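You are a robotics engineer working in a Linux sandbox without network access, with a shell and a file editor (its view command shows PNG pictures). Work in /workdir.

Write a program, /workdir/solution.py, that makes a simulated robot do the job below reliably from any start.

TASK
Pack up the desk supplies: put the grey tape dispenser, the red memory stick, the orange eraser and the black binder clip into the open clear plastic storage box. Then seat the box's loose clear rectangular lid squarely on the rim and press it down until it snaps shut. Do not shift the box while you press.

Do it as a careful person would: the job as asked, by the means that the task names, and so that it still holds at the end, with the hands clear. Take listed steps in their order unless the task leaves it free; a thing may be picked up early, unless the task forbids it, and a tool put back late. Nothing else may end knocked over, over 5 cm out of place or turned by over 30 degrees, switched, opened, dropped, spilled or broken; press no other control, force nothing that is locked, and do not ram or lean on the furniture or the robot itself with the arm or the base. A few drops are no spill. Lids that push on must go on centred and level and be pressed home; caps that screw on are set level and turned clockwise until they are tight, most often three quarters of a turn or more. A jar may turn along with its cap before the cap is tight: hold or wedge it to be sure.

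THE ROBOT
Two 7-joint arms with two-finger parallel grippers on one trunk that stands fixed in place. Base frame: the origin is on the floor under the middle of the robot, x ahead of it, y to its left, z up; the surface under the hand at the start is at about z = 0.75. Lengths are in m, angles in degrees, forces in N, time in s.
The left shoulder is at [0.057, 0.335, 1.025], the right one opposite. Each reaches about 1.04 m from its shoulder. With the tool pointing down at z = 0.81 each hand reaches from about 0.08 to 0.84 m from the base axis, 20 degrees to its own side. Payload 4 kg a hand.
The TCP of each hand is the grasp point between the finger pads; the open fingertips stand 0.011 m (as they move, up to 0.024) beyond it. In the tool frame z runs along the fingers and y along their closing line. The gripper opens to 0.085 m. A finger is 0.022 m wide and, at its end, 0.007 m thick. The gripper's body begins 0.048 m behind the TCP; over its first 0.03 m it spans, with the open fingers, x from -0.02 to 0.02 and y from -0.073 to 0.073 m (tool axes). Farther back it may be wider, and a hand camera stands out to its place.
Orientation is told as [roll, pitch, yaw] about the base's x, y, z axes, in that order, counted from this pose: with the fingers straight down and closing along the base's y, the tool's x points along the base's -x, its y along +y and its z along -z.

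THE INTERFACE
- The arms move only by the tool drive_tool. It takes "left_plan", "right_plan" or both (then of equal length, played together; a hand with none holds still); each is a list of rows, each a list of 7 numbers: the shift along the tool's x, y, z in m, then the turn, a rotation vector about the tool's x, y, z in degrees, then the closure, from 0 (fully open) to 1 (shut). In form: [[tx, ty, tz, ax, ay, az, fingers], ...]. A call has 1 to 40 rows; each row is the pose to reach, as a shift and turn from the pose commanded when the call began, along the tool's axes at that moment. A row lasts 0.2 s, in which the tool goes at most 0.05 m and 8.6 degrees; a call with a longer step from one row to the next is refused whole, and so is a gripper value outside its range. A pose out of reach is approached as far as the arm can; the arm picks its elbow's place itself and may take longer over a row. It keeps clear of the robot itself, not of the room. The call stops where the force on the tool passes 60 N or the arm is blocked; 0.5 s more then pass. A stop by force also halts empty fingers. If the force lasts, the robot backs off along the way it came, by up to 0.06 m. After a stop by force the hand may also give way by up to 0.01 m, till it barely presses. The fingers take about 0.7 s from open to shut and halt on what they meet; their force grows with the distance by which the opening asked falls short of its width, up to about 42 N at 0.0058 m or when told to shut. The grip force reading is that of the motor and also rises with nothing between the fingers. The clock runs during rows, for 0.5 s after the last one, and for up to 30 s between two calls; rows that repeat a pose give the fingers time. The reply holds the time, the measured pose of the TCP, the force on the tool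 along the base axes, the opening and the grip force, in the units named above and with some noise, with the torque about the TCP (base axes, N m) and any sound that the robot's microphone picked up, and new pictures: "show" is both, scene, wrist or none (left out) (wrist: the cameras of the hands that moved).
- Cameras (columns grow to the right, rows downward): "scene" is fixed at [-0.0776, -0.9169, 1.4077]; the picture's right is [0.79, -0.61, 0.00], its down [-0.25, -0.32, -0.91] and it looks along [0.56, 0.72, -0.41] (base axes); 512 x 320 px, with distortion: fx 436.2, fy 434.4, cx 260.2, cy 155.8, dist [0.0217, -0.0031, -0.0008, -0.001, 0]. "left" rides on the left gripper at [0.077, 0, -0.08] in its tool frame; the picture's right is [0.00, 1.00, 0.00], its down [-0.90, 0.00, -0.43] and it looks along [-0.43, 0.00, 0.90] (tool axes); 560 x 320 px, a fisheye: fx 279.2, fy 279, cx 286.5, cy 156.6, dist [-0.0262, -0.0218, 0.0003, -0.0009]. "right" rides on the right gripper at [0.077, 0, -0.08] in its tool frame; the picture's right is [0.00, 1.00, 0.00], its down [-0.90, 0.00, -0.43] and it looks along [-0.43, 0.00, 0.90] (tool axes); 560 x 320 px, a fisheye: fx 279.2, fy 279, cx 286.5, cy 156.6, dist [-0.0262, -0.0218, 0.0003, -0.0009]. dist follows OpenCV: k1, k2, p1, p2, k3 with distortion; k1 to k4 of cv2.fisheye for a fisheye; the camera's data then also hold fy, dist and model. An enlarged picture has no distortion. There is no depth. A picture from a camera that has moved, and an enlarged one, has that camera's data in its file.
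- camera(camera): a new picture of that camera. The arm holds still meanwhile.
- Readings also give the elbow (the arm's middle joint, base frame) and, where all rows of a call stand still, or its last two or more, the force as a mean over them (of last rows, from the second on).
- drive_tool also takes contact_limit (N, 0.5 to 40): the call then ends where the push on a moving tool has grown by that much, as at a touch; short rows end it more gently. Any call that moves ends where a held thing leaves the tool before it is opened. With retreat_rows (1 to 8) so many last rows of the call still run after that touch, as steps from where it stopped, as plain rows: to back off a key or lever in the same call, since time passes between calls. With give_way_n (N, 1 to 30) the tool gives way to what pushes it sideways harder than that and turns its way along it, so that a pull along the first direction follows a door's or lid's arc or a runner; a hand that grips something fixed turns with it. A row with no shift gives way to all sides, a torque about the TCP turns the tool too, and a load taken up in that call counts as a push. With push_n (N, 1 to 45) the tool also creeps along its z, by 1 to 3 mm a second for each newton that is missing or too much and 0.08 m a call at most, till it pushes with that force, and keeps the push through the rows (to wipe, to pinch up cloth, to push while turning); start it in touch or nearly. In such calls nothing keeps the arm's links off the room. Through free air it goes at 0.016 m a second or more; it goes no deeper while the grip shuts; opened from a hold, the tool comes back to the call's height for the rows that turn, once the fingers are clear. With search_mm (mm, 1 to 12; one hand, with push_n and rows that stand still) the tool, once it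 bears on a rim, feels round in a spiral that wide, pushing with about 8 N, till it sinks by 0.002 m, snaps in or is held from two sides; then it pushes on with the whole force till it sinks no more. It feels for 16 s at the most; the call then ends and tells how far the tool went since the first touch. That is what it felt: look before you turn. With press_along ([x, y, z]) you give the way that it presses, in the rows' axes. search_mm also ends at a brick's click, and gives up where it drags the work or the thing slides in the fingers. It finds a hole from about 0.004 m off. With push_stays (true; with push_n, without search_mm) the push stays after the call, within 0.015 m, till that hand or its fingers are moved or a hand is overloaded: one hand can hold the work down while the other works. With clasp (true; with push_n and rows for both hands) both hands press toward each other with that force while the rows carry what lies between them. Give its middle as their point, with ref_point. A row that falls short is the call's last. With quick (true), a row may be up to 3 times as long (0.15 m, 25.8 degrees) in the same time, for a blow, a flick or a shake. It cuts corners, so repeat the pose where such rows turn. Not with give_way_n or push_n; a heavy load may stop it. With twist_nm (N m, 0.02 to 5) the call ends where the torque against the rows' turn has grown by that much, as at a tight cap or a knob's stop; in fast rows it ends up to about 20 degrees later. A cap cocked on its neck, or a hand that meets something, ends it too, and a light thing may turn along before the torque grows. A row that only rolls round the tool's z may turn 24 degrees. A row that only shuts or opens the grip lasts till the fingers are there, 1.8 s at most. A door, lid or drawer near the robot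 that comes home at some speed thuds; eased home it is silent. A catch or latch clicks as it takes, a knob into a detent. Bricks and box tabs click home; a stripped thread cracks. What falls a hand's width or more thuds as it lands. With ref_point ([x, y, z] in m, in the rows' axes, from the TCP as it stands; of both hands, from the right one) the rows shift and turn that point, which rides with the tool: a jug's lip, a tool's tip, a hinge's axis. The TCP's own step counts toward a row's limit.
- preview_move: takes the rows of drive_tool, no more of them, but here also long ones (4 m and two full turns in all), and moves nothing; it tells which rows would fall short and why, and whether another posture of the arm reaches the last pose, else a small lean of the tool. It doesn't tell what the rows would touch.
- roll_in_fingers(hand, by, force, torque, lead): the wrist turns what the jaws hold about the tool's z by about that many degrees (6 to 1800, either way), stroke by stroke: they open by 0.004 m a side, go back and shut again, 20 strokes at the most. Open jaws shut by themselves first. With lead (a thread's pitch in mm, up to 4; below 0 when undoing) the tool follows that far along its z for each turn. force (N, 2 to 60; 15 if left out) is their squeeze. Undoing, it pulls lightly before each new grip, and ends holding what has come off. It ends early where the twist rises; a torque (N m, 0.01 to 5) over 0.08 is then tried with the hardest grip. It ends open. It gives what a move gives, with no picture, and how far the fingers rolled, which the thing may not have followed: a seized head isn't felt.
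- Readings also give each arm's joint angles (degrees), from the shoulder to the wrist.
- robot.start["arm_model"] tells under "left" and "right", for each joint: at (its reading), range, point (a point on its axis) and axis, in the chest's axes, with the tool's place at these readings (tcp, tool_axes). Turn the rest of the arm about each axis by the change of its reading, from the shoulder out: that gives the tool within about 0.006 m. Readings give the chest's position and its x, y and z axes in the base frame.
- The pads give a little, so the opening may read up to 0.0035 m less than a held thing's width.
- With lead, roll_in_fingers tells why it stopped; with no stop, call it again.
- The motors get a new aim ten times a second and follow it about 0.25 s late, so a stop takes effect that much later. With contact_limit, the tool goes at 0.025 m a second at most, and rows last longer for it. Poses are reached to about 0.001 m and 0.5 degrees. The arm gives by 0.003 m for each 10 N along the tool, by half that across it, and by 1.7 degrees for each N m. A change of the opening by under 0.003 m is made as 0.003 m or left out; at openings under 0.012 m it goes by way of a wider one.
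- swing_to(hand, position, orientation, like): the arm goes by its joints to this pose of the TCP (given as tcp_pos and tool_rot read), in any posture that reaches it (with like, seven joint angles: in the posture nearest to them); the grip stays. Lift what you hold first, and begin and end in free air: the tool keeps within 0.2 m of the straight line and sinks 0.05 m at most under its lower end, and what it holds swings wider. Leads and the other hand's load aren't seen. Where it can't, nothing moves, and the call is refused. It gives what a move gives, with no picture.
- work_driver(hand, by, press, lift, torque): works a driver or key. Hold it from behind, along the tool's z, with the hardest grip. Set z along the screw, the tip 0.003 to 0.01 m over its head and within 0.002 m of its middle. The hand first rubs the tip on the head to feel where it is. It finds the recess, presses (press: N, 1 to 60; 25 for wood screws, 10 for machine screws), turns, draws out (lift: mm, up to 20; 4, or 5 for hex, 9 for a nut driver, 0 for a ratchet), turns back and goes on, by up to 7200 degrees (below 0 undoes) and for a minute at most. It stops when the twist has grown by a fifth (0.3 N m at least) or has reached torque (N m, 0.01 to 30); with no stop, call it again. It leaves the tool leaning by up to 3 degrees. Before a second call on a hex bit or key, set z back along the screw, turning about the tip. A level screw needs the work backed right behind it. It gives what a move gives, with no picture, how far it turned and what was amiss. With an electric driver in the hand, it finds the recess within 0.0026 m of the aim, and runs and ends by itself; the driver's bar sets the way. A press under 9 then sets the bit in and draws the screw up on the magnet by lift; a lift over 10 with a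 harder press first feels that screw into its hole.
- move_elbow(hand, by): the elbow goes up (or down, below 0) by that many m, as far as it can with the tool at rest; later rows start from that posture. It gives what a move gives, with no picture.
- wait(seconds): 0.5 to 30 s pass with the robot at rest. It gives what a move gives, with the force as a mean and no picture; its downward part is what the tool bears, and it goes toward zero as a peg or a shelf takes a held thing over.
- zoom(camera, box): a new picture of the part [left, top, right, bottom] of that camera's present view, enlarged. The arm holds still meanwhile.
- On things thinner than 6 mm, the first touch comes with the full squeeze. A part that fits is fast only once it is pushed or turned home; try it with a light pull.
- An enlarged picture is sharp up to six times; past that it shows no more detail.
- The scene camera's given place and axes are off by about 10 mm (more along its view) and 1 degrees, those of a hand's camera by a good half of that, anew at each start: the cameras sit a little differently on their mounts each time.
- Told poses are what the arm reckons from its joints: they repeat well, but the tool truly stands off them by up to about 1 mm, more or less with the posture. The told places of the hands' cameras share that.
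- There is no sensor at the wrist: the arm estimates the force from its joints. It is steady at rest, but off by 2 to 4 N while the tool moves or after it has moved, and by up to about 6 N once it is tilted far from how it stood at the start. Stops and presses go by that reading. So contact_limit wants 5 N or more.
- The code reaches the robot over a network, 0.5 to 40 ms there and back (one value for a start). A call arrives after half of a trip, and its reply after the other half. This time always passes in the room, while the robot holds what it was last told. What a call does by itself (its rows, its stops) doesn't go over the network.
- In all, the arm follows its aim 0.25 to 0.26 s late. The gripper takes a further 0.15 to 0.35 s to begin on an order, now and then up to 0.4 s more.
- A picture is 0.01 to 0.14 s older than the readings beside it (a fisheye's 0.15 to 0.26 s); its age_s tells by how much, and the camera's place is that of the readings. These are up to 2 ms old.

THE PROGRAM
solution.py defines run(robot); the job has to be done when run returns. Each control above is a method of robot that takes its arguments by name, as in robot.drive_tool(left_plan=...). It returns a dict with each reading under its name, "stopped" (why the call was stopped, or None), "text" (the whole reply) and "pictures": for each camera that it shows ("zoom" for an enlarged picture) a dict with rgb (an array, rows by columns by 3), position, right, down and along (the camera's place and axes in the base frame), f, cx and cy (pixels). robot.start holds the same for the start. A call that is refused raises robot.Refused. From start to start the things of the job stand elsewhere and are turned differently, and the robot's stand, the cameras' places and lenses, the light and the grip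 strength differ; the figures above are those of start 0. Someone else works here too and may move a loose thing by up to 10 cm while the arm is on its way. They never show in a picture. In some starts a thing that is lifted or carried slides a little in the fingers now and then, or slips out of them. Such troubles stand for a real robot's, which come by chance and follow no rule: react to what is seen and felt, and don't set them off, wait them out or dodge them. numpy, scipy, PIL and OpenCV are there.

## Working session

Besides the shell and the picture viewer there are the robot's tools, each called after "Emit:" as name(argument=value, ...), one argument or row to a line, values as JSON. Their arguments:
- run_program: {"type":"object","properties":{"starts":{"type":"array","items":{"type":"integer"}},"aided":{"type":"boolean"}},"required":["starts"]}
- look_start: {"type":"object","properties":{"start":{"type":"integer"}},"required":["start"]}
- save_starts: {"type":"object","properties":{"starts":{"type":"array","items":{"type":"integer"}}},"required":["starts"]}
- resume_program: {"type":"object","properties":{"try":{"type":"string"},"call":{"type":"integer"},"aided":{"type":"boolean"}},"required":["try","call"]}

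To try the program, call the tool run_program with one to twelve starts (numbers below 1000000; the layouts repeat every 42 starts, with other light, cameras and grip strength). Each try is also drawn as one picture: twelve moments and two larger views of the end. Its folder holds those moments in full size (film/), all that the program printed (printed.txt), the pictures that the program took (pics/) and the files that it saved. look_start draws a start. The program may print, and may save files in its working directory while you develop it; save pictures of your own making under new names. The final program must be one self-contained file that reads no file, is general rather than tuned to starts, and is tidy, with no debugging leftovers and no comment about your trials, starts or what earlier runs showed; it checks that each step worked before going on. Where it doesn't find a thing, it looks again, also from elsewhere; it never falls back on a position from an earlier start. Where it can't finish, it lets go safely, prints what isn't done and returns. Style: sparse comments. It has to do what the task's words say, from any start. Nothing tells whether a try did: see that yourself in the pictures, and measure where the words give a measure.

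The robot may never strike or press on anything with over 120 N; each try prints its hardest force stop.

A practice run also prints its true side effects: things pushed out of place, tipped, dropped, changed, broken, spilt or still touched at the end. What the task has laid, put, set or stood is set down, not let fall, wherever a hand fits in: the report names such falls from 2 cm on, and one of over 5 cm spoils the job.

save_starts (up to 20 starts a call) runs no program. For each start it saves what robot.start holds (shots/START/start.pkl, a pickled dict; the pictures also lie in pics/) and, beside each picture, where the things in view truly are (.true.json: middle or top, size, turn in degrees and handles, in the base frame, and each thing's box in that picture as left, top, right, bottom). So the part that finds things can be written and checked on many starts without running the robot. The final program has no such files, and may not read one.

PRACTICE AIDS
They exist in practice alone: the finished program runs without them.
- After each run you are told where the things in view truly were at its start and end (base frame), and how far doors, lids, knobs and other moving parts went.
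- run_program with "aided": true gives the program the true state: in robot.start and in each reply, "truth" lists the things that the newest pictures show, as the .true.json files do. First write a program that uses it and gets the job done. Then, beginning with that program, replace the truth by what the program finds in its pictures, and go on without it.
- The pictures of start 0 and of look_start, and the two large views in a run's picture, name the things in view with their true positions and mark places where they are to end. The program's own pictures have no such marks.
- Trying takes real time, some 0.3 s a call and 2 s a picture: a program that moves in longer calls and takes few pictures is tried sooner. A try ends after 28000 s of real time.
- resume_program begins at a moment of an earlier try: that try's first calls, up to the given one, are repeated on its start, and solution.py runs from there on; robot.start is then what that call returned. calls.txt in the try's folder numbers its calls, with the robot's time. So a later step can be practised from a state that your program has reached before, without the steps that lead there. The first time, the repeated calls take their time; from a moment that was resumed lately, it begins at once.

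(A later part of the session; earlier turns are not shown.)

View /workdir/viz/a.png

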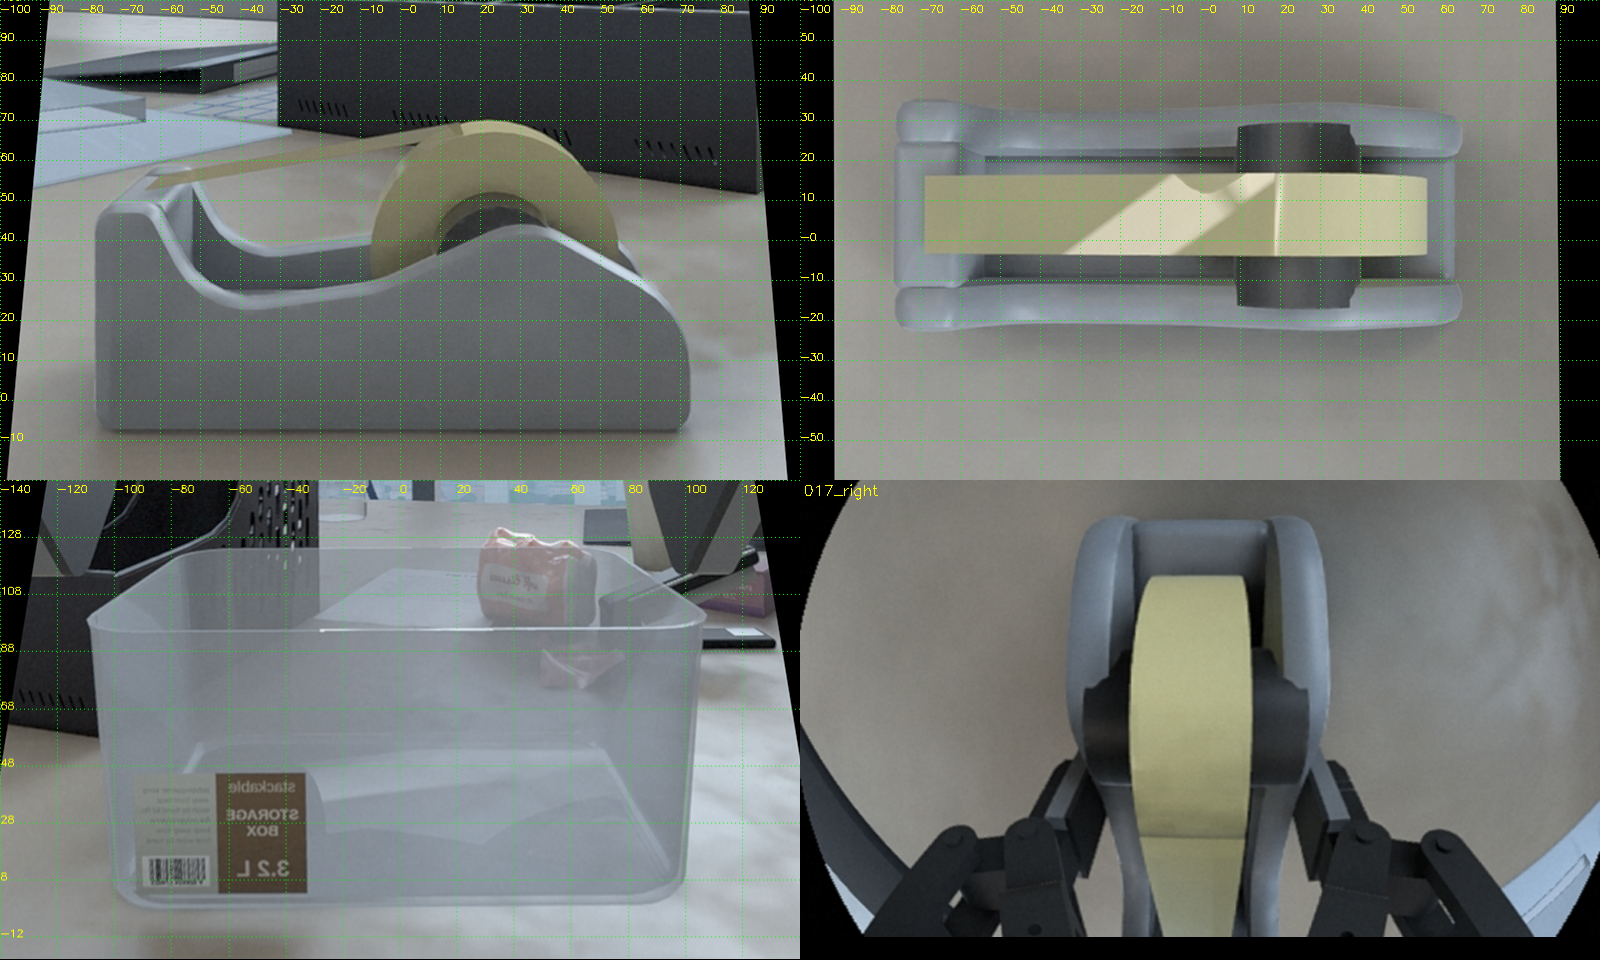

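```bash
cd /workdir; cat > dev/lib.py <<'E'
import numpy as np, cv2, pickle
from scipy.spatial.transform import Rotation as Rot
R0=np.diag([-1.,1.,-1.]); Z=np.array([0,0,1.])
def rot(rpy): return Rot.from_euler('xyz',rpy,degrees=True).as_matrix()@R0
def rpy(R): return Rot.from_matrix(R@R0).as_euler('xyz',degrees=True)
def rv(v): return Rot.from_rotvec(v,degrees=True).as_matrix()
def Rz(a): return rv([0,0,a])
def dirv(a): return np.array([np.cos(np.radians(a)),np.sin(np.radians(a)),0])
def att(spin,lean=0,toward=0):
    "fingers pointing `lean` off the vertical, towards azimuth `toward`"
    return rv(-lean*dirv(toward+90))@Rz(spin)@R0
def split(R):
    z=R[:,2]; ax=np.cross(-Z,z); n=np.linalg.norm(ax)
    v=ax/max(n,1e-9)*np.degrees(np.arctan2(n,-z[2]))
    S=rv(-v)@R@R0
    return v,np.degrees(np.arctan2(S[1,0],S[0,0]))
def wrap(a): return (a+180)%360-180
SH={'left':np.array([0.057,0.335,1.025]),'right':np.array([0.057,-0.335,1.025])}
def spin_of(h,p,R):
    v,s=split(R); w=p-0.31*R[:,2]-SH[h]; az=np.degrees(np.arctan2(w[1],w[0]))
    mid=az+(140 if h=='left' else -140)
    return v,mid+wrap(s-mid)
def truth(r,name):
    for t in r.get('truth',[]):
        if t['name']==name: return t
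class Bot:
    def __init__(s,robot):
        s.r=robot; s.last=robot.start; s.g={h:float(np.clip(1-robot.start[h+'_width']/0.085,0,1)) for h in SH}
        s.cmd={h:s.pose(h) for h in s.g}
    def pose(s,h): return np.array(s.last[h+'_tcp_pos']),rot(s.last[h+'_tool_rot'])
    def path(s,h,p,R,step=0.045,astep=8,n=None):
        p0,Ra=s.cmd[h]; p=np.array(p,float)
        va,sa=spin_of(h,p0,Ra); vb,sb=spin_of(h,p,R)
        n=n or max(1,int(np.ceil(max(np.linalg.norm(p-p0)/step,(np.linalg.norm(vb-va)+abs(sb-sa))/astep))))
        return [(p0+(p-p0)*t,rv(va+(vb-va)*t)@Rz(sa+(sb-sa)*t)@R0) for t in np.arange(1,n+1)/n]
    def play(s,paths,**k):
        n=len(next(iter(paths.values())))
        for i in range(0,n,20 if n>40 else 40):
            j=min(n,i+(20 if n>40 else 40)); plans={}
            for h,pa in paths.items():
                p0,Ra=s.cmd[h]
                plans[h+'_plan']=[[*map(float,Ra.T@(p-p0)),*map(float,Rot.from_matrix(Ra.T@R).as_rotvec(degrees=True)),s.g[h]] for p,R in pa[i:j]]
            kk=dict(k)
            if j<n: kk.pop('show',None)
            s.last=r=s.r.drive_tool(**plans,**kk)
            odd=[l for l in r['text'].split('\n') if not l.startswith(('t:','left_','right_','chest','left joints','right joints'))]
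            for h,pa in paths.items():
                p,R=pa[j-1]; q,Q=s.pose(h); s.cmd[h]=(p,R)
                if r['stopped'] or 'out of reach' in r['text'] or 'push_n' in k: s.cmd[h]=(q,Q)
                print(h[0],np.round(p,4),np.round(rpy(R),1),'->',np.round((q-p)*1000,1),r[h+'_ft_force'],r[h+'_width'],[round(x) for x in r[h+'_joint angles']])
            if odd: print('   ',' | '.join(odd)[:400])
            if r['stopped']: break
        return s.last
    def go(s,h,p,R=None,g=None,step=0.045,astep=8,hold=0,**k):
        if g is not None: s.g[h]=g
        pa=s.path(h,p,s.cmd[h][1] if R is None else R,step,astep)
        return s.play({h:pa+[pa[-1]]*hold},**k)
    def go2(s,L,Rr,step=0.045,astep=8,**k):
        n=max(len(s.path('left',*L,step,astep)),len(s.path('right',*Rr,step,astep)))
        return s.play({'left':s.path('left',*L,n=n),'right':s.path('right',*Rr,n=n)},**k)
def tr(r,*names):
    for n in names:
        t=truth(r,n)
        print('   TRUE',n,t and (t['centre'],t['yaw'],t['tilt'],t['foot_top_z']))
E
cat dev/lib.py > solution.py; cat >> solution.py <<'E'
def run(robot):
    b=Bot(robot)
    R=att(180,25,0)
    b.go('left',[0.6,0.22,1.0],R)
    r=b.go('left',[0.82,0.22,0.95],R,show='wrist'); tr(r,'box lid')
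    b.go('left',[0.815,0.22,0.785],R)
    r=b.go('left',[0.815,0.22,0.765],R,step=0.002,contact_limit=6)
    p=b.cmd['left'][0].copy()
    r=b.go('left',p-[0,0,0.002],R,hold=2); p=b.cmd['left'][0].copy()
    r=b.go('left',p-[0.13,0,0],R,step=0.015,show='wrist'); tr(r,'box lid')
    p=b.cmd['left'][0].copy()
    r=b.go('left',p,Rz(-30)@R,astep=3,show='wrist'); tr(r,'box lid')
    r=b.go('left',p,R,astep=3,show='wrist'); tr(r,'box lid')
    r=b.go('left',p-[0.04,0,0],R,step=0.015,show='wrist'); tr(r,'box lid')
    r=b.go('left',[0.65,0.22,0.95],R,show='wrist'); tr(r,'box lid','storage box')
    print(r['truth'])
E
```

```text
(no output)
```

Emit:
run_program(
  starts=[0],
  aided=true,
)

```text
start 0: the program ran to its end; ended at 25 s after 10 calls; force stops 0; side effects: none; picture: runs/009_start0/film.png
truly, at the start (base frame, m): tape dispenser middle [0.507, -0.267, 0.786], turned 55.0 degrees; storage box middle [0.768, -0.091, 0.801], turned -104.0 degrees; memory stick middle [0.518, 0.179, 0.755], turned 144.0 degrees; eraser middle [0.588, -0.011, 0.756], turned 78.0 degrees; binder clip middle [0.578, 0.447, 0.758], turned -168.0 degrees
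truly, at the end (base frame, m): tape dispenser middle [0.507, -0.267, 0.786], turned 55.0 degrees; storage box middle [0.768, -0.091, 0.801], turned -104.0 degrees; memory stick middle [0.518, 0.179, 0.755], turned 144.0 degrees; eraser middle [0.588, -0.011, 0.756], turned 78.0 degrees; binder clip middle [0.578, 0.447, 0.758], turned -168.0 degrees; box lid middle [0.643, 0.223, 0.755], turned -91.0 degrees; display headset middle [0.795, 0.584, 0.792], turned -60.0 degrees; torn wrapper middle [0.966, -0.015, 0.757], its own corners [[0.928, -0.04, 0.751], [0.995, -0.04, 0.767], [1.004, 0.01, 0.753], [0.935, 0.013, 0.77]], 89% lying open
truly, parts that move: stapler arm turns from -22 (shut) to 0 (open) degrees: -22 at the start, -22 to -22 on the way, -22 at the end; clip box lid turns from 0 (shut) to 150 (open) degrees: -0 at the start, -0 to -0 on the way, -0 at the end
ce on the tool changed by as much as was asked; the commanded pose now lies on the row's line, as far along as the tool got
l [0.8163 0.2197 0.7731] [  0.  25. 180.] -> [-0.2  0.2  1.8] [-1.1, -0.4, 1.8] 0.0851 [5, 62, -11, 61, 23, 34, -25]
l [0.6863 0.2197 0.7731] [  0.  25. 180.] -> [0.5 0.9 1.9] [1.8, -0.3, 0.3] 0.0851 [12, 48, -1, 94, 25, 14, -35]
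   TRUE box lid ([0.692, 0.221, 0.755], -90.0, 0, [0.75, 0.76])
l [0.6863 0.2197 0.7731] [  0.  25. 150.] -> [-0.4  0.   1.6] [-0.7, -0.2, 3.5] 0.0857 [-12, 53, -28, 92, 34, 19, -2]
   TRUE box lid ([0.683, 0.223, 0.755], -92.0, 0, [0.75, 0.76])
l [0.6863 0.2197 0.7731] [  0.  25. 180.] -> [0.1 0.3 1.4] [0.0, 1.2, 3.9] 0.0857 [12, 48, -1, 94, 24, 14, -34]
   TRUE box lid ([0.683, 0.223, 0.755], -91.0, 0, [0.75, 0.76])
l [0.6463 0.2197 0.7731] [  0.  25. 180.] -> [0.2 0.7 1.6] [1.7, 0.2, 4.4] 0.0851 [16, 45, 3, 102, 24, 9, -37]
   TRUE box lid ([0.644, 0.223, 0.755], -91.0, 0, [0.75, 0.76])
l [0.65 0.22 0.95] [  0.  25. 180.] -> [-1.6  0.6 -1.8] [0.1, -0.7, 1.2] 0.0851 [6, 30, -11, 92, 20, 36, -29]
   TRUE box lid ([0.643, 0.223, 0.755], -91.0, 0, [0.75, 0.76])
   TRUE storage box ([0.768, -0.091, 0.801], -104.0, 0, [0.75, 0.852])
[{'name': 'tape dispenser', 'centre': [0.507, -0.267, 0.786], 'size': [0.15, 0.058, 0.072], 'yaw': 55.0, 'tilt': 0, 'foot_top_z': [0.75, 0.822]}, {'name': 'storage box', 'centre': [0.768, -0.091, 0.801], 'size': [0.228, 0.154, 0.102], 'yaw': -104.0, 'tilt': 0, 'foot_top_z': [0.75, 0.852]}, {'name': 'memory stick', 'centre': [0.518, 0.179, 0.755], 'size': [0.065, 0.019, 0.011], 'yaw': 144.0, 'tilt': 0, 'foot_top_z': [0.75, 0.761]}, {'name': 'eraser', 'centre': [0.588, -0.011, 0.756], 'size': [0.062, 0.022, 0.012], 'yaw': 78.0, 'tilt': 0, 'foot_top_z': [0.75, 0.762]}, {'name': 'binder clip', 'centre': [0.578, 0.447, 0.758], 'size': [0.032, 0.053, 0.017], 'yaw': -168.0, 'tilt': 0, 'foot_top_z': [0.75, 0.767]}, {'name': 'box lid', 'centre': [0.643, 0.223, 0.755], 'size': [0.236, 0.162, 0.01], 'yaw': -91.0, 'tilt': 0, 'foot_top_z': [0.75, 0.76]}, {'name': 'display headset', 'centre': [0.795, 0.584, 0.792], 'size': [0.295, 0.2, 0.085], 'yaw': -60.0, 'tilt':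 0, 'foot_top_z': [0.75, 0.835]}, {'name': 'torn wrapper', 'centre': [0.966, -0.015, 0.757], 'corners': [[1.004, 0.01, 0.753], [0.935, 0.013, 0.77], [0.928, -0.04, 0.751], [0.995, -0.04, 0.767]], 'top_z': 0.771, 'own_corners': [[0.928, -0.04, 0.751], [0.995, -0.04, 0.767], [1.004, 0.01, 0.753], [0.935, 0.013, 0.77]], 'lies_open': 0.89}]
```

```bash
cd /workdir; cat dev/lib.py > solution.py; cat >> solution.py <<'E'
def hand_at(c,axis,side,lean,gap,zb):
    t=np.radians(lean); tow=axis-90
    R=att(180+tow,lean,tow)
    p=np.array([c[0],c[1],zb])+side*(0.118+gap)*dirv(axis)
    p=p-dirv(tow)*(0.024*np.sin(t)-0.011*np.cos(t)+0.003)+Z*(0.024*np.cos(t)+0.011*np.sin(t))
    return p,R
def run(robot):
    b=Bot(robot); b.g={'left':1,'right':1}
    c=[0.643,0.223]; ax=89
    b.go('left',*hand_at(c,ax,1,30,0.03,0.9))
    b.go('right',[0.55,-0.05,1.05],att(180,30,0))
    b.go('right',*hand_at(c,ax,-1,30,0.03,0.9))
    b.go2(hand_at(c,ax,1,30,0.025,0.765),hand_at(c,ax,-1,30,0.025,0.765))
    b.go2(hand_at(c,ax,1,30,0.025,0.7512),hand_at(c,ax,-1,30,0.025,0.7512),step=0.005)
    r=b.go2(hand_at(c,ax,1,30,0.014,0.7512),hand_at(c,ax,-1,30,0.014,0.7512),step=0.003,show='both'); tr(r,'box lid')
    L,Rr=b.cmd['left'],b.cmd['right']
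    r=b.play({'left':[L]*8,'right':[Rr]*8},clasp=True,push_n=12,show='both'); tr(r,'box lid'); print(r['text'])
    L,Rr=b.cmd['left'],b.cmd['right']
    r=b.go2((L[0]+0.03*Z,L[1]),(Rr[0]+0.03*Z,Rr[1]),step=0.006,clasp=True,push_n=12,show='both'); tr(r,'box lid'); print(r['text'])
    L,Rr=b.cmd['left'],b.cmd['right']
    r=b.go2((L[0]+0.09*Z,L[1]),(Rr[0]+0.09*Z,Rr[1]),step=0.015,clasp=True,push_n=12,show='both'); tr(r,'box lid')
E
```

```text
(no output)
```

Emit:
resume_program(
  try="runs/009_start0",
  call=10,
  aided=true,
)

```text
start 0: the program ran to its end; ended at 44 s after 9 calls; force stops 0; side effects: storage box/cap is still touched; picture: runs/010_start0/film.png
truly, at the start (base frame, m): tape dispenser middle [0.507, -0.267, 0.786], turned 55.0 degrees; storage box middle [0.768, -0.091, 0.801], turned -104.0 degrees; memory stick middle [0.518, 0.179, 0.755], turned 144.0 degrees; eraser middle [0.588, -0.011, 0.756], turned 78.0 degrees; binder clip middle [0.578, 0.447, 0.758], turned -168.0 degrees
truly, at the end (base frame, m): tape dispenser middle [0.507, -0.267, 0.786], turned 55.0 degrees; storage box middle [0.768, -0.091, 0.801], turned -104.0 degrees; memory stick middle [0.518, 0.179, 0.755], turned 144.0 degrees; eraser middle [0.588, -0.011, 0.756], turned 78.0 degrees; binder clip middle [0.578, 0.447, 0.758], turned -168.0 degrees; box lid middle [0.644, 0.218, 0.873], turned -90.0 degrees; display headset middle [0.795, 0.584, 0.792], turned -60.0 degrees; torn wrapper middle [0.966, -0.015, 0.757], its own corners [[0.928, -0.04, 0.751], [0.995, -0.04, 0.767], [1.004, 0.01, 0.753], [0.935, 0.013, 0.77]], 89% lying open; stapler arm middle [1.041, 0.058, 0.795], turned to -22.0 degrees (shut -22.0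, open 0.0); stapler middle [1.042, 0.06, 0.763], turned -104.0 degrees
truly, parts that move: stapler arm turns from -22 (shut) to 0 (open) degrees: -22 at the start, -22 to -22 on the way, -22 at the end; clip box lid turns from 0 (shut) to 150 (open) degrees: -0 at the start, -0 to -0 on the way, -0 at the end
, -1.2] 0.0 [-2, 44, 1, 111, 16, -5, -13]
r [0.6352 0.0911 0.7775] [ -0.  30. 179.] -> [3.  6.  0.7] [-2.0, -12.7, 5.0] 0.0 [58, 61, 27, 70, 0, 32, -50]
   TRUE box lid ([0.644, 0.219, 0.755], -91.0, 0, [0.75, 0.76])
t: 41.0
left_tcp_pos: [0.64, 0.3485, 0.778]
left_tool_rot: [-0.7, 30.0, 179.4]
left_ft_force: [-0.4, 11.7, -1.2]
left_mean force: [-0.24, 8.42, -1.28]
left_moment: [0.12, 0.02, -0.01]
left_width: 0.0
left_grasp_force: 33.9
left_joint angles: [-1.9, 43.6, 0.7, 110.9, 15.6, -4.7, -13.2]
left_elbow: [0.35, 0.3449, 1.33]
right_tcp_pos: [0.6382, 0.0971, 0.7782]
right_tool_rot: [1.1, 30.0, 178.9]
right_ft_force: [-2.0, -12.7, 5.0]
right_mean force: [-1.57, -8.81, 3.49]
right_moment: [0.0, 0.02, -0.08]
right_width: 0.0
right_grasp_force: 34.0
right_joint angles: [58.5, 60.9, 26.9, 70.0, 0.0, 32.3, -50.1]
right_elbow: [0.2581, -0.0179, 1.2268]
left joints allow a turn about the tool's z of: [260.0, -270.0]
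right joints allow a turn about the tool's z of: [160.0, -260.0]
chest position: [-0.0, -0.0, 1.0249]
chest axes: [[1.0, 0.0, 0.0001], [0.0, 1.0, 0.0], [-0.0001, 0.0, 1.0]]
l [0.64   0.3485 0.808 ] [ -0.7  30.  179.4] -> [ 0.7 -1.6 -0.6] [0.4, 11.7, -0.3] 0.0 [-3, 40, -1, 110, 16, 0, -13]
r [0.6382 0.0971 0.8082] [  1.1  30.  178.9] -> [ 0.  -1.2 -3.5] [-1.1, -12.0, -0.7] 0.0 [58, 59, 27, 69, 0, 35, -49]
   TRUE box lid ([0.645, 0.218, 0.783], -91.0, 1, [0.776, 0.789])
t: 42.7
left_tcp_pos: [0.6407, 0.3469, 0.8074]
left_tool_rot: [-0.7, 30.1, 179.3]
left_ft_force: [0.4, 11.7, -0.3]
left_moment: [0.06, 0.25, -0.11]
left_width: 0.0
left_grasp_force: 33.7
left_joint angles: [-3.0, 39.9, -1.2, 110.3, 15.9, -0.2, -13.1]
left_elbow: [0.3291, 0.35, 1.3481]
right_tcp_pos: [0.6382, 0.0959, 0.8047]
right_tool_rot: [1.3, 29.9, 178.9]
right_ft_force: [-1.1, -12.0, -0.7]
right_moment: [0.06, -0.1, -0.21]
right_width: 0.0
right_grasp_force: 33.3
right_joint angles: [58.4, 58.6, 26.9, 69.4, 0.3, 35.2, -49.2]
right_elbow: [0.254, -0.026, 1.2419]
left joints allow a turn about the tool's z of: [340.0, -350.0]
right joints allow a turn about the tool's z of: [160.0, -260.0]
chest position: [0.0001, -0.0, 1.0249]
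chest axes: [[1.0, 0.0, 0.0], [0.0, 1.0, 0.0], [0.0, 0.0, 1.0]]
l [0.6407 0.3469 0.8974] [ -0.7  30.1 179.3] -> [-0.7  0.1  0.5] [0.3, 11.4, -0.7] 0.0 [-8, 30, -9, 106, 15, 14, -11]
r [0.6382 0.0959 0.8947] [  1.3  29.9 178.9] -> [0.3 0.2 0.2] [0.1, -12.2, -1.5] 0.0 [58, 52, 27, 66, 1, 45, -47]
   TRUE box lid ([0.644, 0.218, 0.873], -90.0, 1, [0.867, 0.88])
```

View /workdir/runs/010_start0/film.png

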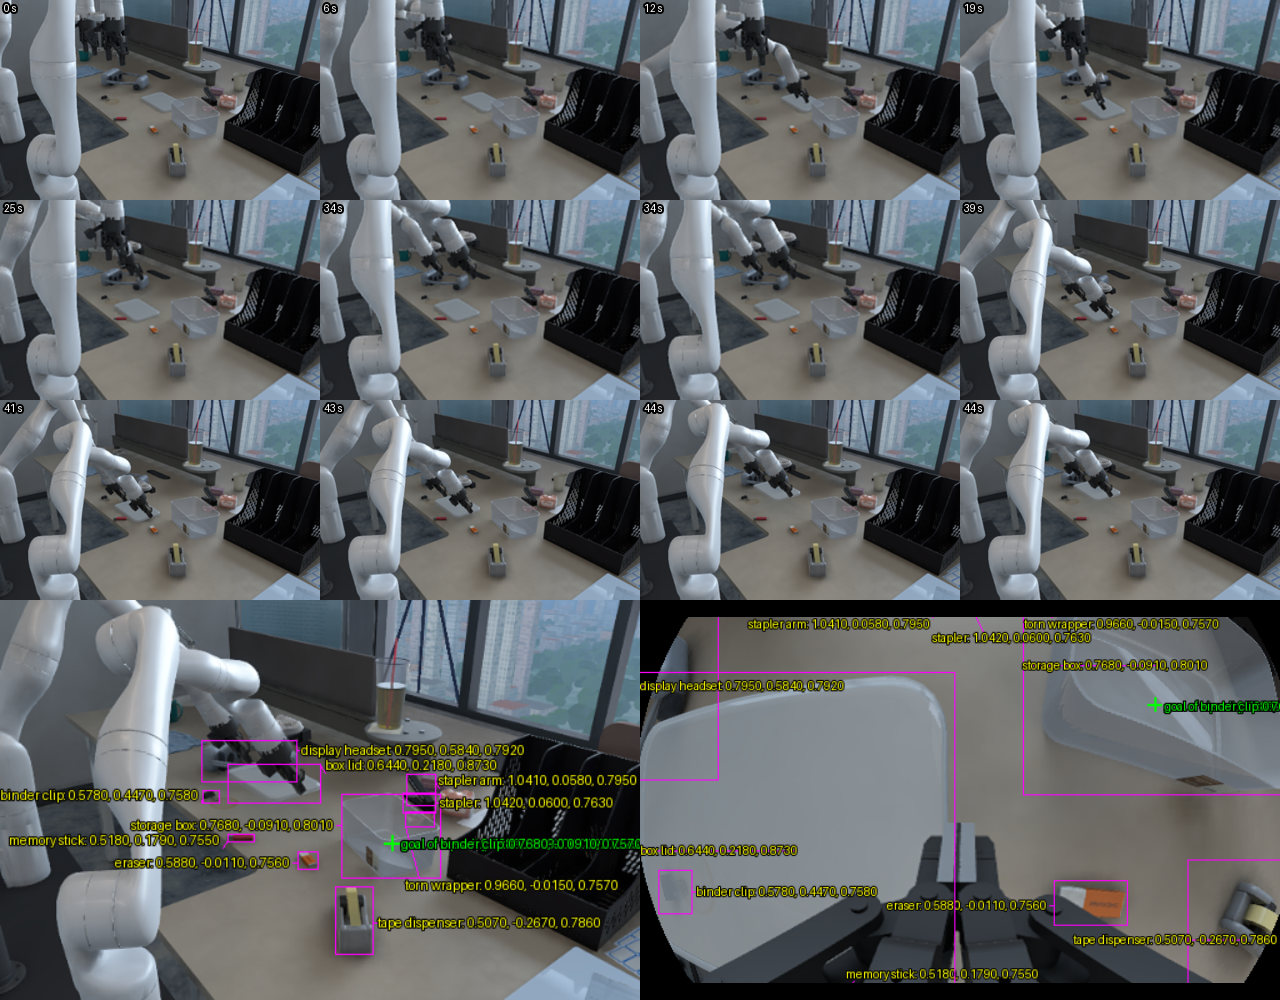

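```bash
cd /workdir; cat > dev/exp.py <<'E'
def carry(b,c,d,turn=0,step=0.015,astep=2,**k):
    n=max(2,int(np.ceil(max(np.linalg.norm(d)/step,abs(turn)/astep))))
    P={}
    for h in SH:
        b.cmd[h]=p,R=b.pose(h)
        P[h]=[(c+np.array(d)*t+Rz(turn*t)@(p-c),Rz(turn*t)@R) for t in np.arange(1,n+1)/n]
    return b.play(P,clasp=True,push_n=12,**k)
def lid(r):
    t=truth(r,'box lid'); return np.array(t['centre']),t['yaw']
def probe(b,h,xy,top=0.875,lean=25,tow=0,f=6):
    t=np.radians(lean); R=att(180+tow,lean,tow)
    off=-dirv(tow)*(0.024*np.sin(t)-0.011*np.cos(t))+Z*(0.024*np.cos(t)+0.011*np.sin(t))
    b.go(h,np.array([*xy,top])+off,R)
    r=b.go(h,np.array([*xy,0.848])+off,R,step=0.002,contact_limit=f)
    z=r[h+'_tcp_pos'][2]-off[2]; print('PROBE',np.round(xy,3),round(z,4),r[h+'_ft_force'])
    return z
E
cat dev/lib.py dev/exp.py > solution.py; cat >> solution.py <<'E'
def run(robot):
    b=Bot(robot); b.g={'left':1,'right':1}
    c,y=lid(robot.start); B=np.array([0.768,-0.091,0.873])
    r=carry(b,c,B-c,-14,show='wrist'); tr(r,'box lid')
    c,y=lid(r)
    r=carry(b,c,B-c-[0,0,0.008],-104-y,show='wrist'); tr(r,'box lid')
    for i in range(4):
        c,y=lid(r)
        r=carry(b,c,[B[0]-c[0],B[1]-c[1],-0.004],0,show='wrist'); tr(r,'box lid','storage box')
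        if r['left_ft_force'][2]+r['right_ft_force'][2]>8: break
    u=dirv(76)
    L,Rr=b.pose('left'),b.pose('right')
    r=b.go2((L[0]+0.015*u,L[1]),(Rr[0]-0.015*u,Rr[1]),step=0.003,show='wrist'); tr(r,'box lid','storage box')
    L,Rr=b.pose('left'),b.pose('right')
    r=b.go2((L[0]+0.06*Z,L[1]),(Rr[0]+0.06*Z,Rr[1]),show='wrist'); tr(r,'box lid','storage box')
    b.go('left',[0.6,0.25,1.0])
    for s in (-0.09,0.09,0):
        probe(b,'right',(B+s*u)[:2]); b.go('right',b.cmd['right'][0]+0.03*Z)
    probe(b,'right',B[:2])
    for f in (10,15,20,25,30,40):
        r=b.play({'right':[b.cmd['right']]*8},push_n=f,press_along=[*map(float,b.cmd['right'][1].T@-Z)],show='wrist'); print(f,r['right_tcp_pos']); tr(r,'box lid','storage box')
    b.go('right',b.cmd['right'][0]+0.03*Z)
    probe(b,'right',B[:2]); r=b.go('right',b.cmd['right'][0]+0.08*Z,show='both');tr(r,'box lid','storage box')
E
```

```text
(no output)
```

Emit:
resume_program(
  try="runs/010_start0",
  call=19,
  aided=true,
)

```text
start 0: the program ran to its end; ended at 100 s after 30 calls; force stops 0; side effects: none; picture: runs/011_start0/film.png
truly, at the start (base frame, m): tape dispenser middle [0.507, -0.267, 0.786], turned 55.0 degrees; storage box middle [0.768, -0.091, 0.801], turned -104.0 degrees; memory stick middle [0.518, 0.179, 0.755], turned 144.0 degrees; eraser middle [0.588, -0.011, 0.756], turned 78.0 degrees; binder clip middle [0.578, 0.447, 0.758], turned -168.0 degrees
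truly, at the end (base frame, m): tape dispenser middle [0.507, -0.267, 0.786], turned 55.0 degrees; storage box middle [0.768, -0.091, 0.801], turned -105.0 degrees; memory stick middle [0.518, 0.179, 0.755], turned 144.0 degrees; eraser middle [0.575, -0.006, 0.756], turned 74.0 degrees; binder clip middle [0.578, 0.447, 0.758], turned -168.0 degrees; box lid middle [0.672, 0.051, 0.806], turned -106.0 degrees; torn wrapper middle [0.966, -0.015, 0.757], its own corners [[0.928, -0.04, 0.751], [0.995, -0.04, 0.767], [1.004, 0.01, 0.753], [0.935, 0.013, 0.77]], 89% lying open; stapler arm middle [1.041, 0.058, 0.795], turned to -22.0 degrees (shut -22.0, open 0.0); tissue pack middle [1.072, -0.052, 0.783]; stapler middle [1.042, 0.06, 0.763], turned -104.0 degrees; file rack middle [0.943, -0.414, 0.891], turned -86.0 degrees; sheet of paper middle [1.145, -0.155, 0.75], its own corners [[1.035, -0.089, 0.75], [1.045, -0.236, 0.75], [1.255, -0.222, 0.75], [1.245, -0.074, 0.75]], 100% lying open; display headset middle [0.795, 0.584, 0.792], turned -60.0 degrees
truly, parts that move: stapler arm turns from -22 (shut) to 0 (open) degrees: -22 at the start, -22 to -22 on the way, -22 at the end; clip box lid turns from 0 (shut) to 150 (open) degrees: -0 at the start, -0 to -0 on the way, -0 at the end
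 -21]
PROBE [ 0.768 -0.091] 0.848 [0.0, -1.1, 0.3]
r [ 0.7678 -0.091   0.8744] [   0.   25. -180.] -> [  0.4   0.8 -32.3] [-0.2, -0.4, 0.5] 0.0 [28, 55, 13, 62, -2, 40, -22]
10 [0.7682, -0.0902, 0.8421]
   TRUE box lid ([0.673, 0.049, 0.807], -108.0, 41, [0.75, 0.864])
   TRUE storage box ([0.768, -0.091, 0.801], -104.0, 0, [0.75, 0.852])
r [ 0.7682 -0.0902  0.8421] [   0.    25.1 -180. ] -> [  0.2  -0.6 -44.7] [0.5, 0.0, 3.5] 0.0 [28, 59, 13, 64, -2, 35, -22]
15 [0.7684, -0.0908, 0.7974]
   TRUE box lid ([0.673, 0.049, 0.807], -107.0, 41, [0.75, 0.863])
   TRUE storage box ([0.768, -0.091, 0.801], -104.0, 0, [0.75, 0.852])
r [ 0.7684 -0.0908  0.7974] [   0.    24.9 -179.9] -> [ 0.3  1.1 -3.6] [-3.4, -2.0, 20.3] 0.0 [28, 60, 12, 62, -2, 37, -22]
20 [0.7687, -0.0897, 0.7938]
   TRUE box lid ([0.673, 0.05, 0.806], -107.0, 40, [0.75, 0.863])
   TRUE storage box ([0.77, -0.091, 0.801], -104.0, 0, [0.75, 0.852])
r [ 0.7687 -0.0897  0.7938] [ 1.000e-01  2.380e+01 -1.798e+02] -> [ 0.2  0.3 -0.6] [-4.9, -2.7, 24.6] 0.0 [27, 60, 12, 61, -2, 38, -21]
25 [0.7689, -0.0894, 0.7932]
   TRUE box lid ([0.673, 0.05, 0.806], -107.0, 40, [0.75, 0.862])
   TRUE storage box ([0.77, -0.09, 0.801], -104.0, 0, [0.75, 0.852])
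r [ 0.7689 -0.0894  0.7932] [   0.    23.5 -179.7] -> [ 0.7  0.3 -1.1] [-6.6, -2.9, 29.2] 0.0 [27, 60, 12, 61, -2, 38, -21]
30 [0.7696, -0.0891, 0.7921]
   TRUE box lid ([0.673, 0.05, 0.806], -107.0, 40, [0.75, 0.862])
   TRUE storage box ([0.771, -0.09, 0.801], -104.0, 0, [0.75, 0.852])
r [ 0.7696 -0.0891  0.7921] [ 1.000e-01  2.320e+01 -1.796e+02] -> [ 2.   0.9 -1.9] [-9.4, -3.7, 39.9] 0.0 [27, 61, 12, 59, -2, 39, -21]
40 [0.7716, -0.0882, 0.7902]
   TRUE box lid ([0.675, 0.051, 0.806], -106.0, 40, [0.75, 0.862])
   TRUE storage box ([0.773, -0.089, 0.801], -104.0, 0, [0.75, 0.852])
r [ 0.7716 -0.0882  0.8202] [-1.000e-01  2.270e+01 -1.796e+02] -> [ -3.5   0.4 -25.7] [1.5, 1.9, 9.9] 0.0 [28, 60, 13, 62, -2, 38, -22]
r [ 0.7678 -0.091   0.9014] [   0.   25. -180.] -> [ -7.5  -2.  -34.5] [-0.3, -0.2, -0.1] 0.0 [30, 52, 15, 67, -1, 37, -23]
r [ 0.7678 -0.091   0.8744] [   0.   25. -180.] -> [ -6.5  -1.9 -35.3] [1.1, -0.5, 0.7] 0.0 [30, 54, 14, 68, -1, 34, -23]
PROBE [ 0.768 -0.091] 0.8127 [1.1, -0.5, 0.7]
r [ 0.7678 -0.091   0.9544] [   0.   25. -180.] -> [-10.1  -2.1 -35.5] [0.4, -1.2, 1.2] 0.0 [30, 48, 15, 64, 0, 44, -22]
   TRUE box lid ([0.672, 0.051, 0.806], -106.0, 40, [0.75, 0.862])
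   TRUE storage box ([0.768, -0.091, 0.801], -105.0, 0, [0.75, 0.852])
```

```bash
cd /workdir; head -24 runs/011_start0/printed.txt | cut -c1-300
```

```text
l [0.7955 0.0351 0.8979] [ -0.7  30.1 165.4] -> [-12.8 -45.5   1.2] [0.5, -0.3, -1.4] 0.0 [26, 56, -5, 52, 15, 43, -20]
r [ 0.7332 -0.2082  0.8952] [  1.2  30.  165. ] -> [ 7.7 45.6 -3. ] [-0.2, -0.8, -0.8] 0.0 [34, 47, 24, 76, -1, 36, -34]
   TRUE box lid ([0.673, 0.049, 0.807], -108.0, 41, [0.75, 0.864])
l [ 0.8816 -0.1426  0.9571] [  0.2  30.2 168.8] -> [-62.4  56.6 -33.5] [2.1, 3.0, 1.3] 0.0 [32, 76, -4, 1, 13, 74, -19]
r [ 0.8505 -0.2973  0.9502] [-1.000e-01  2.970e+01  1.692e+02] -> [-48.3  92.1 -28.6] [-1.5, -5.0, -1.3] 0.0 [24, 50, 20, 62, -3, 43, -26]
    left hand out of reach, approached as far as the arm can: row 6 (row 6: joint 4 at its end (1 is at the shoulder); short by 0.015 m and 0.0 degrees)
   TRUE box lid ([0.673, 0.049, 0.807], -108.0, 41, [0.75, 0.864])
l [ 0.9142 -0.226   0.9196] [  0.7  30.2 167. ] -> [-97.7 136.2   1.9] [0.6, 0.2, -0.4] 0.0 [32, 76, -3, 1, 13, 73, -19]
r [ 0.8972 -0.3452  0.9176] [ -0.2  29.7 166.7] -> [-86.5 134.6   5.4] [-0.4, -0.6, 1.3] 0.0 [23, 51, 20, 59, -3, 44, -25]
    left hand out of reach, approached as far as the arm can: row 1 (row 1: joint 4 at its end (1 is at the shoulder); short by 0.013 m and 0.0 degrees)
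   TRUE box lid ([0.673, 0.049, 0.807], -108.0, 41, [0.75, 0.864])
   TRUE storage box ([0.768, -0.091, 0.801], -104.0, 0, [0.75, 0.852])
l [ 0.9115 -0.2298  0.9175] [1.000e-01 3.020e+01 1.666e+02] -> [-94.6 140.4   4.4] [0.6, 0.6, -1.3] 0.0 [32, 76, -3, 3, 13, 72, -20]
r [ 0.9057 -0.3506  0.919 ] [ -0.3  29.8 166.7] -> [-87.5 134.    3.9] [0.1, -1.9, 1.0] 0.0 [22, 52, 19, 57, -3, 45, -25]
    left hand out of reach, approached as far as the arm can: row 1 (row 1: joint 4 at its end (1 is at the shoulder); short by 0.013 m and 0.0 degrees)
   TRUE box lid ([0.673, 0.049, 0.807], -108.0, 41, [0.75, 0.864])
   TRUE storage box ([0.768, -0.091, 0.801], -104.0, 0, [0.75, 0.852])
l [ 0.9119 -0.2294  0.9179] [  0.   30.3 166.6] -> [-95.  139.8   4.7] [-0.5, -0.3, -0.5] 0.0 [32, 75, -3, 5, 13, 72, -20]
r [ 0.9132 -0.3566  0.9189] [ -0.2  29.7 166.6] -> [-86.9 134.1   3. ] [-0.8, -1.7, -1.0] 0.0 [20, 53, 19, 56, -4, 46, -23]
    left hand out of reach, approached as far as the arm can: row 1 (row 1: joint 4 at its end (1 is at the shoulder); short by 0.013 m and 0.0 degrees)
   TRUE box lid ([0.673, 0.049, 0.807], -108.0, 41, [0.75, 0.864])
   TRUE storage box ([0.768, -0.091, 0.801], -104.0, 0, [0.75, 0.852])
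l [ 0.9119 -0.2296  0.9186] [1.000e-01 3.040e+01 1.666e+02] -> [-94.8 139.3   3.2] [-0.2, -0.5, -1.0] 0.0 [32, 76, -3, 3, 13, 72, -20]
r [ 0.9213 -0.3625  0.9179] [-1.000e-01  2.970e+01  1.671e+02] -> [-87.5 131.5   3.9] [-1.3, -1.3, 0.1] 0.0 [19, 53, 18, 54, -4, 47, -23]
```

```bash
cd /workdir; cat dev/lib.py dev/exp.py > solution.py; cat >> solution.py <<'E'
def run(robot):
    b=Bot(robot); b.g={'left':1,'right':1}
    c,y=lid(robot.start); B=np.array([0.768,-0.091,0.873]); d=(B-c)/8
    for i in range(8):
        r=carry(b,c+d*i,d,-14/8,show='wrist'); tr(r,'box lid'); print(r['left_tcp_pos'],r['right_tcp_pos'],r['left_tool_rot'],r['right_tool_rot'])
        if lid(r)[0][2]<0.85: break
E
```

```text
(no output)
```

Emit:
resume_program(
  try="runs/010_start0",
  call=19,
  aided=true,
)

```text
start 0: the program ran to its end; ended at 51 s after 6 calls; force stops 0; side effects: none; picture: runs/012_start0/film.png
truly, at the start (base frame, m): tape dispenser middle [0.507, -0.267, 0.786], turned 55.0 degrees; storage box middle [0.768, -0.091, 0.801], turned -104.0 degrees; memory stick middle [0.518, 0.179, 0.755], turned 144.0 degrees; eraser middle [0.588, -0.011, 0.756], turned 78.0 degrees; binder clip middle [0.578, 0.447, 0.758], turned -168.0 degrees
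truly, at the end (base frame, m): tape dispenser middle [0.507, -0.267, 0.786], turned 55.0 degrees; storage box middle [0.769, -0.092, 0.801], turned -104.0 degrees; memory stick middle [0.518, 0.179, 0.755], turned 144.0 degrees; eraser middle [0.588, -0.011, 0.756], turned 78.0 degrees; binder clip middle [0.578, 0.447, 0.758], turned -168.0 degrees; box lid middle [0.678, 0.074, 0.806], turned -123.0 degrees; torn wrapper middle [0.966, -0.015, 0.757], its own corners [[0.928, -0.04, 0.751], [0.995, -0.04, 0.767], [1.004, 0.01, 0.753], [0.935, 0.013, 0.77]], 89% lying open; stapler arm middle [1.041, 0.058, 0.795], turned to -22.0 degrees (shut -22.0, open 0.0); stapler middle [1.042, 0.06, 0.763], turned -104.0 degrees; tissue pack middle [1.072, -0.052, 0.783]; file rack middle [0.943, -0.414, 0.891], turned -86.0 degrees; clip box lid middle [1.161, 0.107, 0.789], turned to -0.0 degrees (shut 0.0, open 150.0); paper clip box middle [1.162, 0.108, 0.769], turned -62.0 degrees
truly, parts that move: stapler arm turns from -22 (shut) to 0 (open) degrees: -22 at the start, -22 to -22 on the way, -22 at the end; clip box lid turns from 0 (shut) to 150 (open) degrees: -0 at the start, -0 to -0 on the way, -0 at the end
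l [0.6596 0.3084 0.8979] [ -0.7  30.1 177.6] -> [0.1 0.9 0.7] [0.4, 10.7, -0.3] 0.0 [-3, 32, -8, 102, 15, 17, -13]
r [0.6504 0.0575 0.8952] [  1.2  30.  177.3] -> [-0.7  0.6 -0.7] [-0.5, -11.4, -0.6] 0.0 [56, 50, 27, 70, 2, 42, -46]
   TRUE box lid ([0.66, 0.18, 0.873], -92.0, 1, [0.866, 0.88])
[0.6597, 0.3093, 0.8986] [0.6497, 0.0581, 0.8945] [-0.5, 29.9, 177.5] [1.3, 29.9, 177.2]
l [0.6792 0.2706 0.8986] [ -0.5  29.9 175.8] -> [-0.3 -0.5  0.2] [1.2, 10.2, 0.8] 0.0 [3, 34, -5, 98, 15, 19, -16]
r [0.6615 0.0198 0.8945] [  1.3  29.9 175.4] -> [-0.3 -0.2 -1.5] [-1.7, -11.7, 0.0] 0.0 [53, 48, 27, 73, 1, 40, -44]
   TRUE box lid ([0.675, 0.141, 0.873], -94.0, 1, [0.864, 0.881])
[0.6789, 0.2701, 0.8988] [0.6612, 0.0196, 0.893] [-0.7, 30.0, 175.9] [1.1, 29.9, 175.3]
l [0.6983 0.2313 0.8988] [ -0.7  30.  174.2] -> [-0.4  0.3 -0.6] [0.6, 11.5, -1.0] 0.0 [7, 36, -5, 93, 15, 21, -17]
r [ 0.673  -0.0185  0.893 ] [  1.1  29.9 173.5] -> [ 0.6  0.  -0.1] [-0.7, -13.0, -0.8] 0.0 [50, 47, 27, 76, 1, 38, -42]
   TRUE box lid ([0.691, 0.103, 0.872], -96.0, 1, [0.864, 0.88])
[0.6979, 0.2316, 0.8982] [0.6736, -0.0185, 0.8929] [-0.7, 30.1, 174.2] [1.3, 29.8, 173.6]
l [0.7174 0.1927 0.8982] [ -0.7  30.1 172.5] -> [-0.5 -0.1  0.7] [1.3, 12.6, 0.1] 0.0 [11, 39, -4, 87, 16, 24, -19]
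r [ 0.6854 -0.0566  0.8929] [  1.3  29.8 171.8] -> [-0.2  0.4 -0.2] [-1.7, -10.5, -0.8] 0.0 [46, 46, 26, 78, 1, 36, -40]
   TRUE box lid ([0.706, 0.064, 0.872], -97.0, 2, [0.864, 0.881])
[0.7169, 0.1926, 0.8989] [0.6852, -0.0562, 0.8927] [-1.0, 30.2, 172.4] [1.2, 29.6, 172.0]
l [0.7363 0.1536 0.8989] [ -1.   30.2 170.7] -> [-1.  -8.   1.2] [-0.4, 2.0, 0.1] 0.0 [14, 42, -5, 80, 15, 28, -19]
r [ 0.6971 -0.0941  0.8927] [  1.2  29.6 170.3] -> [0.3 9.  0.1] [1.1, -1.0, -0.1] 0.0 [43, 45, 26, 79, 0, 35, -38]
   TRUE box lid ([0.722, 0.036, 0.856], -100.0, 5, [0.84, 0.873])
[0.7353, 0.1456, 0.9001] [0.6974, -0.0851, 0.8928] [-0.5, 30.1, 170.2] [0.5, 29.5, 170.4]
l [0.7545 0.1065 0.9001] [ -0.5  30.1 168.5] -> [ -3.9 -19.5  -0.4] [0.0, -0.4, 0.3] 0.0 [19, 46, -4, 72, 15, 33, -21]
r [ 0.7096 -0.1229  0.8928] [  0.5  29.5 168.6] -> [ 1.9 19.4  1.3] [-0.5, -1.4, 0.0] 0.0 [40, 46, 25, 78, 0, 35, -38]
   TRUE box lid ([0.678, 0.074, 0.806], -123.0, 40, [0.75, 0.862])
[0.7506, 0.087, 0.8997] [0.7115, -0.1035, 0.8941] [-0.1, 30.1, 168.5] [-0.2, 29.8, 168.4]
```

```bash
cd /workdir; cat dev/lib.py dev/exp.py > solution.py; cat >> solution.py <<'E'
def run(robot):
    b=Bot(robot); b.g={'left':1,'right':1}
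    c,y=lid(robot.start)
    def rep(r):
        t=truth(r,'box lid'); print('REL',r['t'],t['centre'],t['foot_top_z'],round(t['centre'][2]-(r['left_tcp_pos'][2]+r['right_tcp_pos'][2])/2,4)); return t['centre'][2]>0.85
    for i in range(3):
        robot.wait(seconds=5); r=b.last=robot.camera(camera='right'); 
        if not rep(r): return
    for i in range(8):
        r=carry(b,c,[0,0.08*(-1)**(i+1),0],0,show='wrist')
        if not rep(r): return
    r=carry(b,c,[0,0,0.025],0,show='wrist')
    B=np.array([0.768,-0.091,0.873]); d=(B-c)/8
    for i in range(8):
        r=carry(b,c+d*i,d,-14/8,show='wrist')
        if not rep(r): return
E
```

```text
(no output)
```

Emit:
resume_program(
  try="runs/010_start0",
  call=19,
  aided=true,
)

```text
start 0: the program crashed; ended at 50 s after 2 calls; force stops 0; side effects: storage box/cap is still touched; picture: runs/013_start0/film.png
truly, at the start (base frame, m): tape dispenser middle [0.507, -0.267, 0.786], turned 55.0 degrees; storage box middle [0.768, -0.091, 0.801], turned -104.0 degrees; memory stick middle [0.518, 0.179, 0.755], turned 144.0 degrees; eraser middle [0.588, -0.011, 0.756], turned 78.0 degrees; binder clip middle [0.578, 0.447, 0.758], turned -168.0 degrees
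truly, at the end (base frame, m): tape dispenser middle [0.507, -0.267, 0.786], turned 55.0 degrees; storage box middle [0.768, -0.091, 0.801], turned -104.0 degrees; memory stick middle [0.518, 0.179, 0.755], turned 144.0 degrees; eraser middle [0.588, -0.011, 0.756], turned 78.0 degrees; binder clip middle [0.578, 0.447, 0.758], turned -168.0 degrees; box lid middle [0.644, 0.218, 0.873], turned -90.0 degrees; display headset middle [0.795, 0.584, 0.792], turned -60.0 degrees; torn wrapper middle [0.966, -0.015, 0.757], its own corners [[0.928, -0.04, 0.751], [0.995, -0.04, 0.767], [1.004, 0.01, 0.753], [0.935, 0.013, 0.77]], 89% lying open; stapler arm middle [1.041, 0.058, 0.795], turned to -22.0 degrees (shut -22.0, open 0.0); stapler middle [1.042, 0.06, 0.763], turned -104.0 degrees
truly, parts that move: stapler arm turns from -22 (shut) to 0 (open) degrees: -22 at the start, -22 to -22 on the way, -22 at the end
Traceback (most recent call last):
  File "solution.py", line 88, in run
    if not rep(r): return
           ~~~^^^
  File "solution.py", line 85, in rep
    t=truth(r,'box lid'); print('REL',r['t'],t['centre'],t['foot_top_z'],round(t['centre'][2]-(r['left_tcp_pos'][2]+r['right_tcp_pos'][2])/2,4)); return t['centre'][2]>0.85
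                                      ~^^^^^
KeyError: 't'
```

```bash
cd /workdir; sed -i "s/robot.wait(seconds=5); r=b.last=robot.camera(camera='right'); /r=b.last=robot.wait(seconds=5); r['truth']=robot.camera(camera='right')['truth']/" solution.py
```

```text
(no output)
```

Emit:
resume_program(
  try="runs/010_start0",
  call=19,
  aided=true,
)

```text
start 0: the program ran to its end; ended at 63 s after 7 calls; force stops 0; side effects: none; picture: runs/014_start0/film.png
truly, at the start (base frame, m): tape dispenser middle [0.507, -0.267, 0.786], turned 55.0 degrees; storage box middle [0.768, -0.091, 0.801], turned -104.0 degrees; memory stick middle [0.518, 0.179, 0.755], turned 144.0 degrees; eraser middle [0.588, -0.011, 0.756], turned 78.0 degrees; binder clip middle [0.578, 0.447, 0.758], turned -168.0 degrees
truly, at the end (base frame, m): tape dispenser middle [0.507, -0.267, 0.786], turned 55.0 degrees; storage box middle [0.768, -0.091, 0.801], turned -104.0 degrees; memory stick middle [0.518, 0.179, 0.755], turned 144.0 degrees; eraser middle [0.588, -0.011, 0.756], turned 78.0 degrees; binder clip middle [0.578, 0.447, 0.758], turned -168.0 degrees; box lid middle [0.643, 0.234, 0.755], turned -92.0 degrees; torn wrapper middle [0.966, -0.015, 0.757], its own corners [[0.928, -0.04, 0.751], [0.995, -0.04, 0.767], [1.004, 0.01, 0.753], [0.935, 0.013, 0.77]], 89% lying open; display headset middle [0.795, 0.584, 0.792], turned -60.0 degrees; stapler arm middle [1.041, 0.058, 0.795], turned to -22.0 degrees (shut -22.0, open 0.0); stapler middle [1.042, 0.06, 0.763], turned -104.0 degrees
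truly, parts that move: stapler arm turns from -22 (shut) to 0 (open) degrees: -22 at the start, -22 to -22 on the way, -22 at the end
REL 50.0 [0.644, 0.218, 0.873] [0.867, 0.88] -0.0236
REL 55.5 [0.644, 0.218, 0.873] [0.867, 0.88] -0.0236
REL 61.1 [0.644, 0.218, 0.873] [0.867, 0.88] -0.0236
l [0.6403 0.267  0.898 ] [ -0.6  30.1 179.3] -> [ -1.2 -32.    0.8] [0.7, 0.4, -0.4] 0.0 [14, 30, 3, 105, 15, 16, -25]
r [0.6387 0.0161 0.8952] [  1.2  29.9 179. ] -> [-1.8 33.3  1.5] [0.0, -0.2, 0.0] 0.0 [56, 46, 26, 76, 2, 37, -43]
REL 62.8 [0.643, 0.234, 0.755] [0.75, 0.76] -0.1428
```

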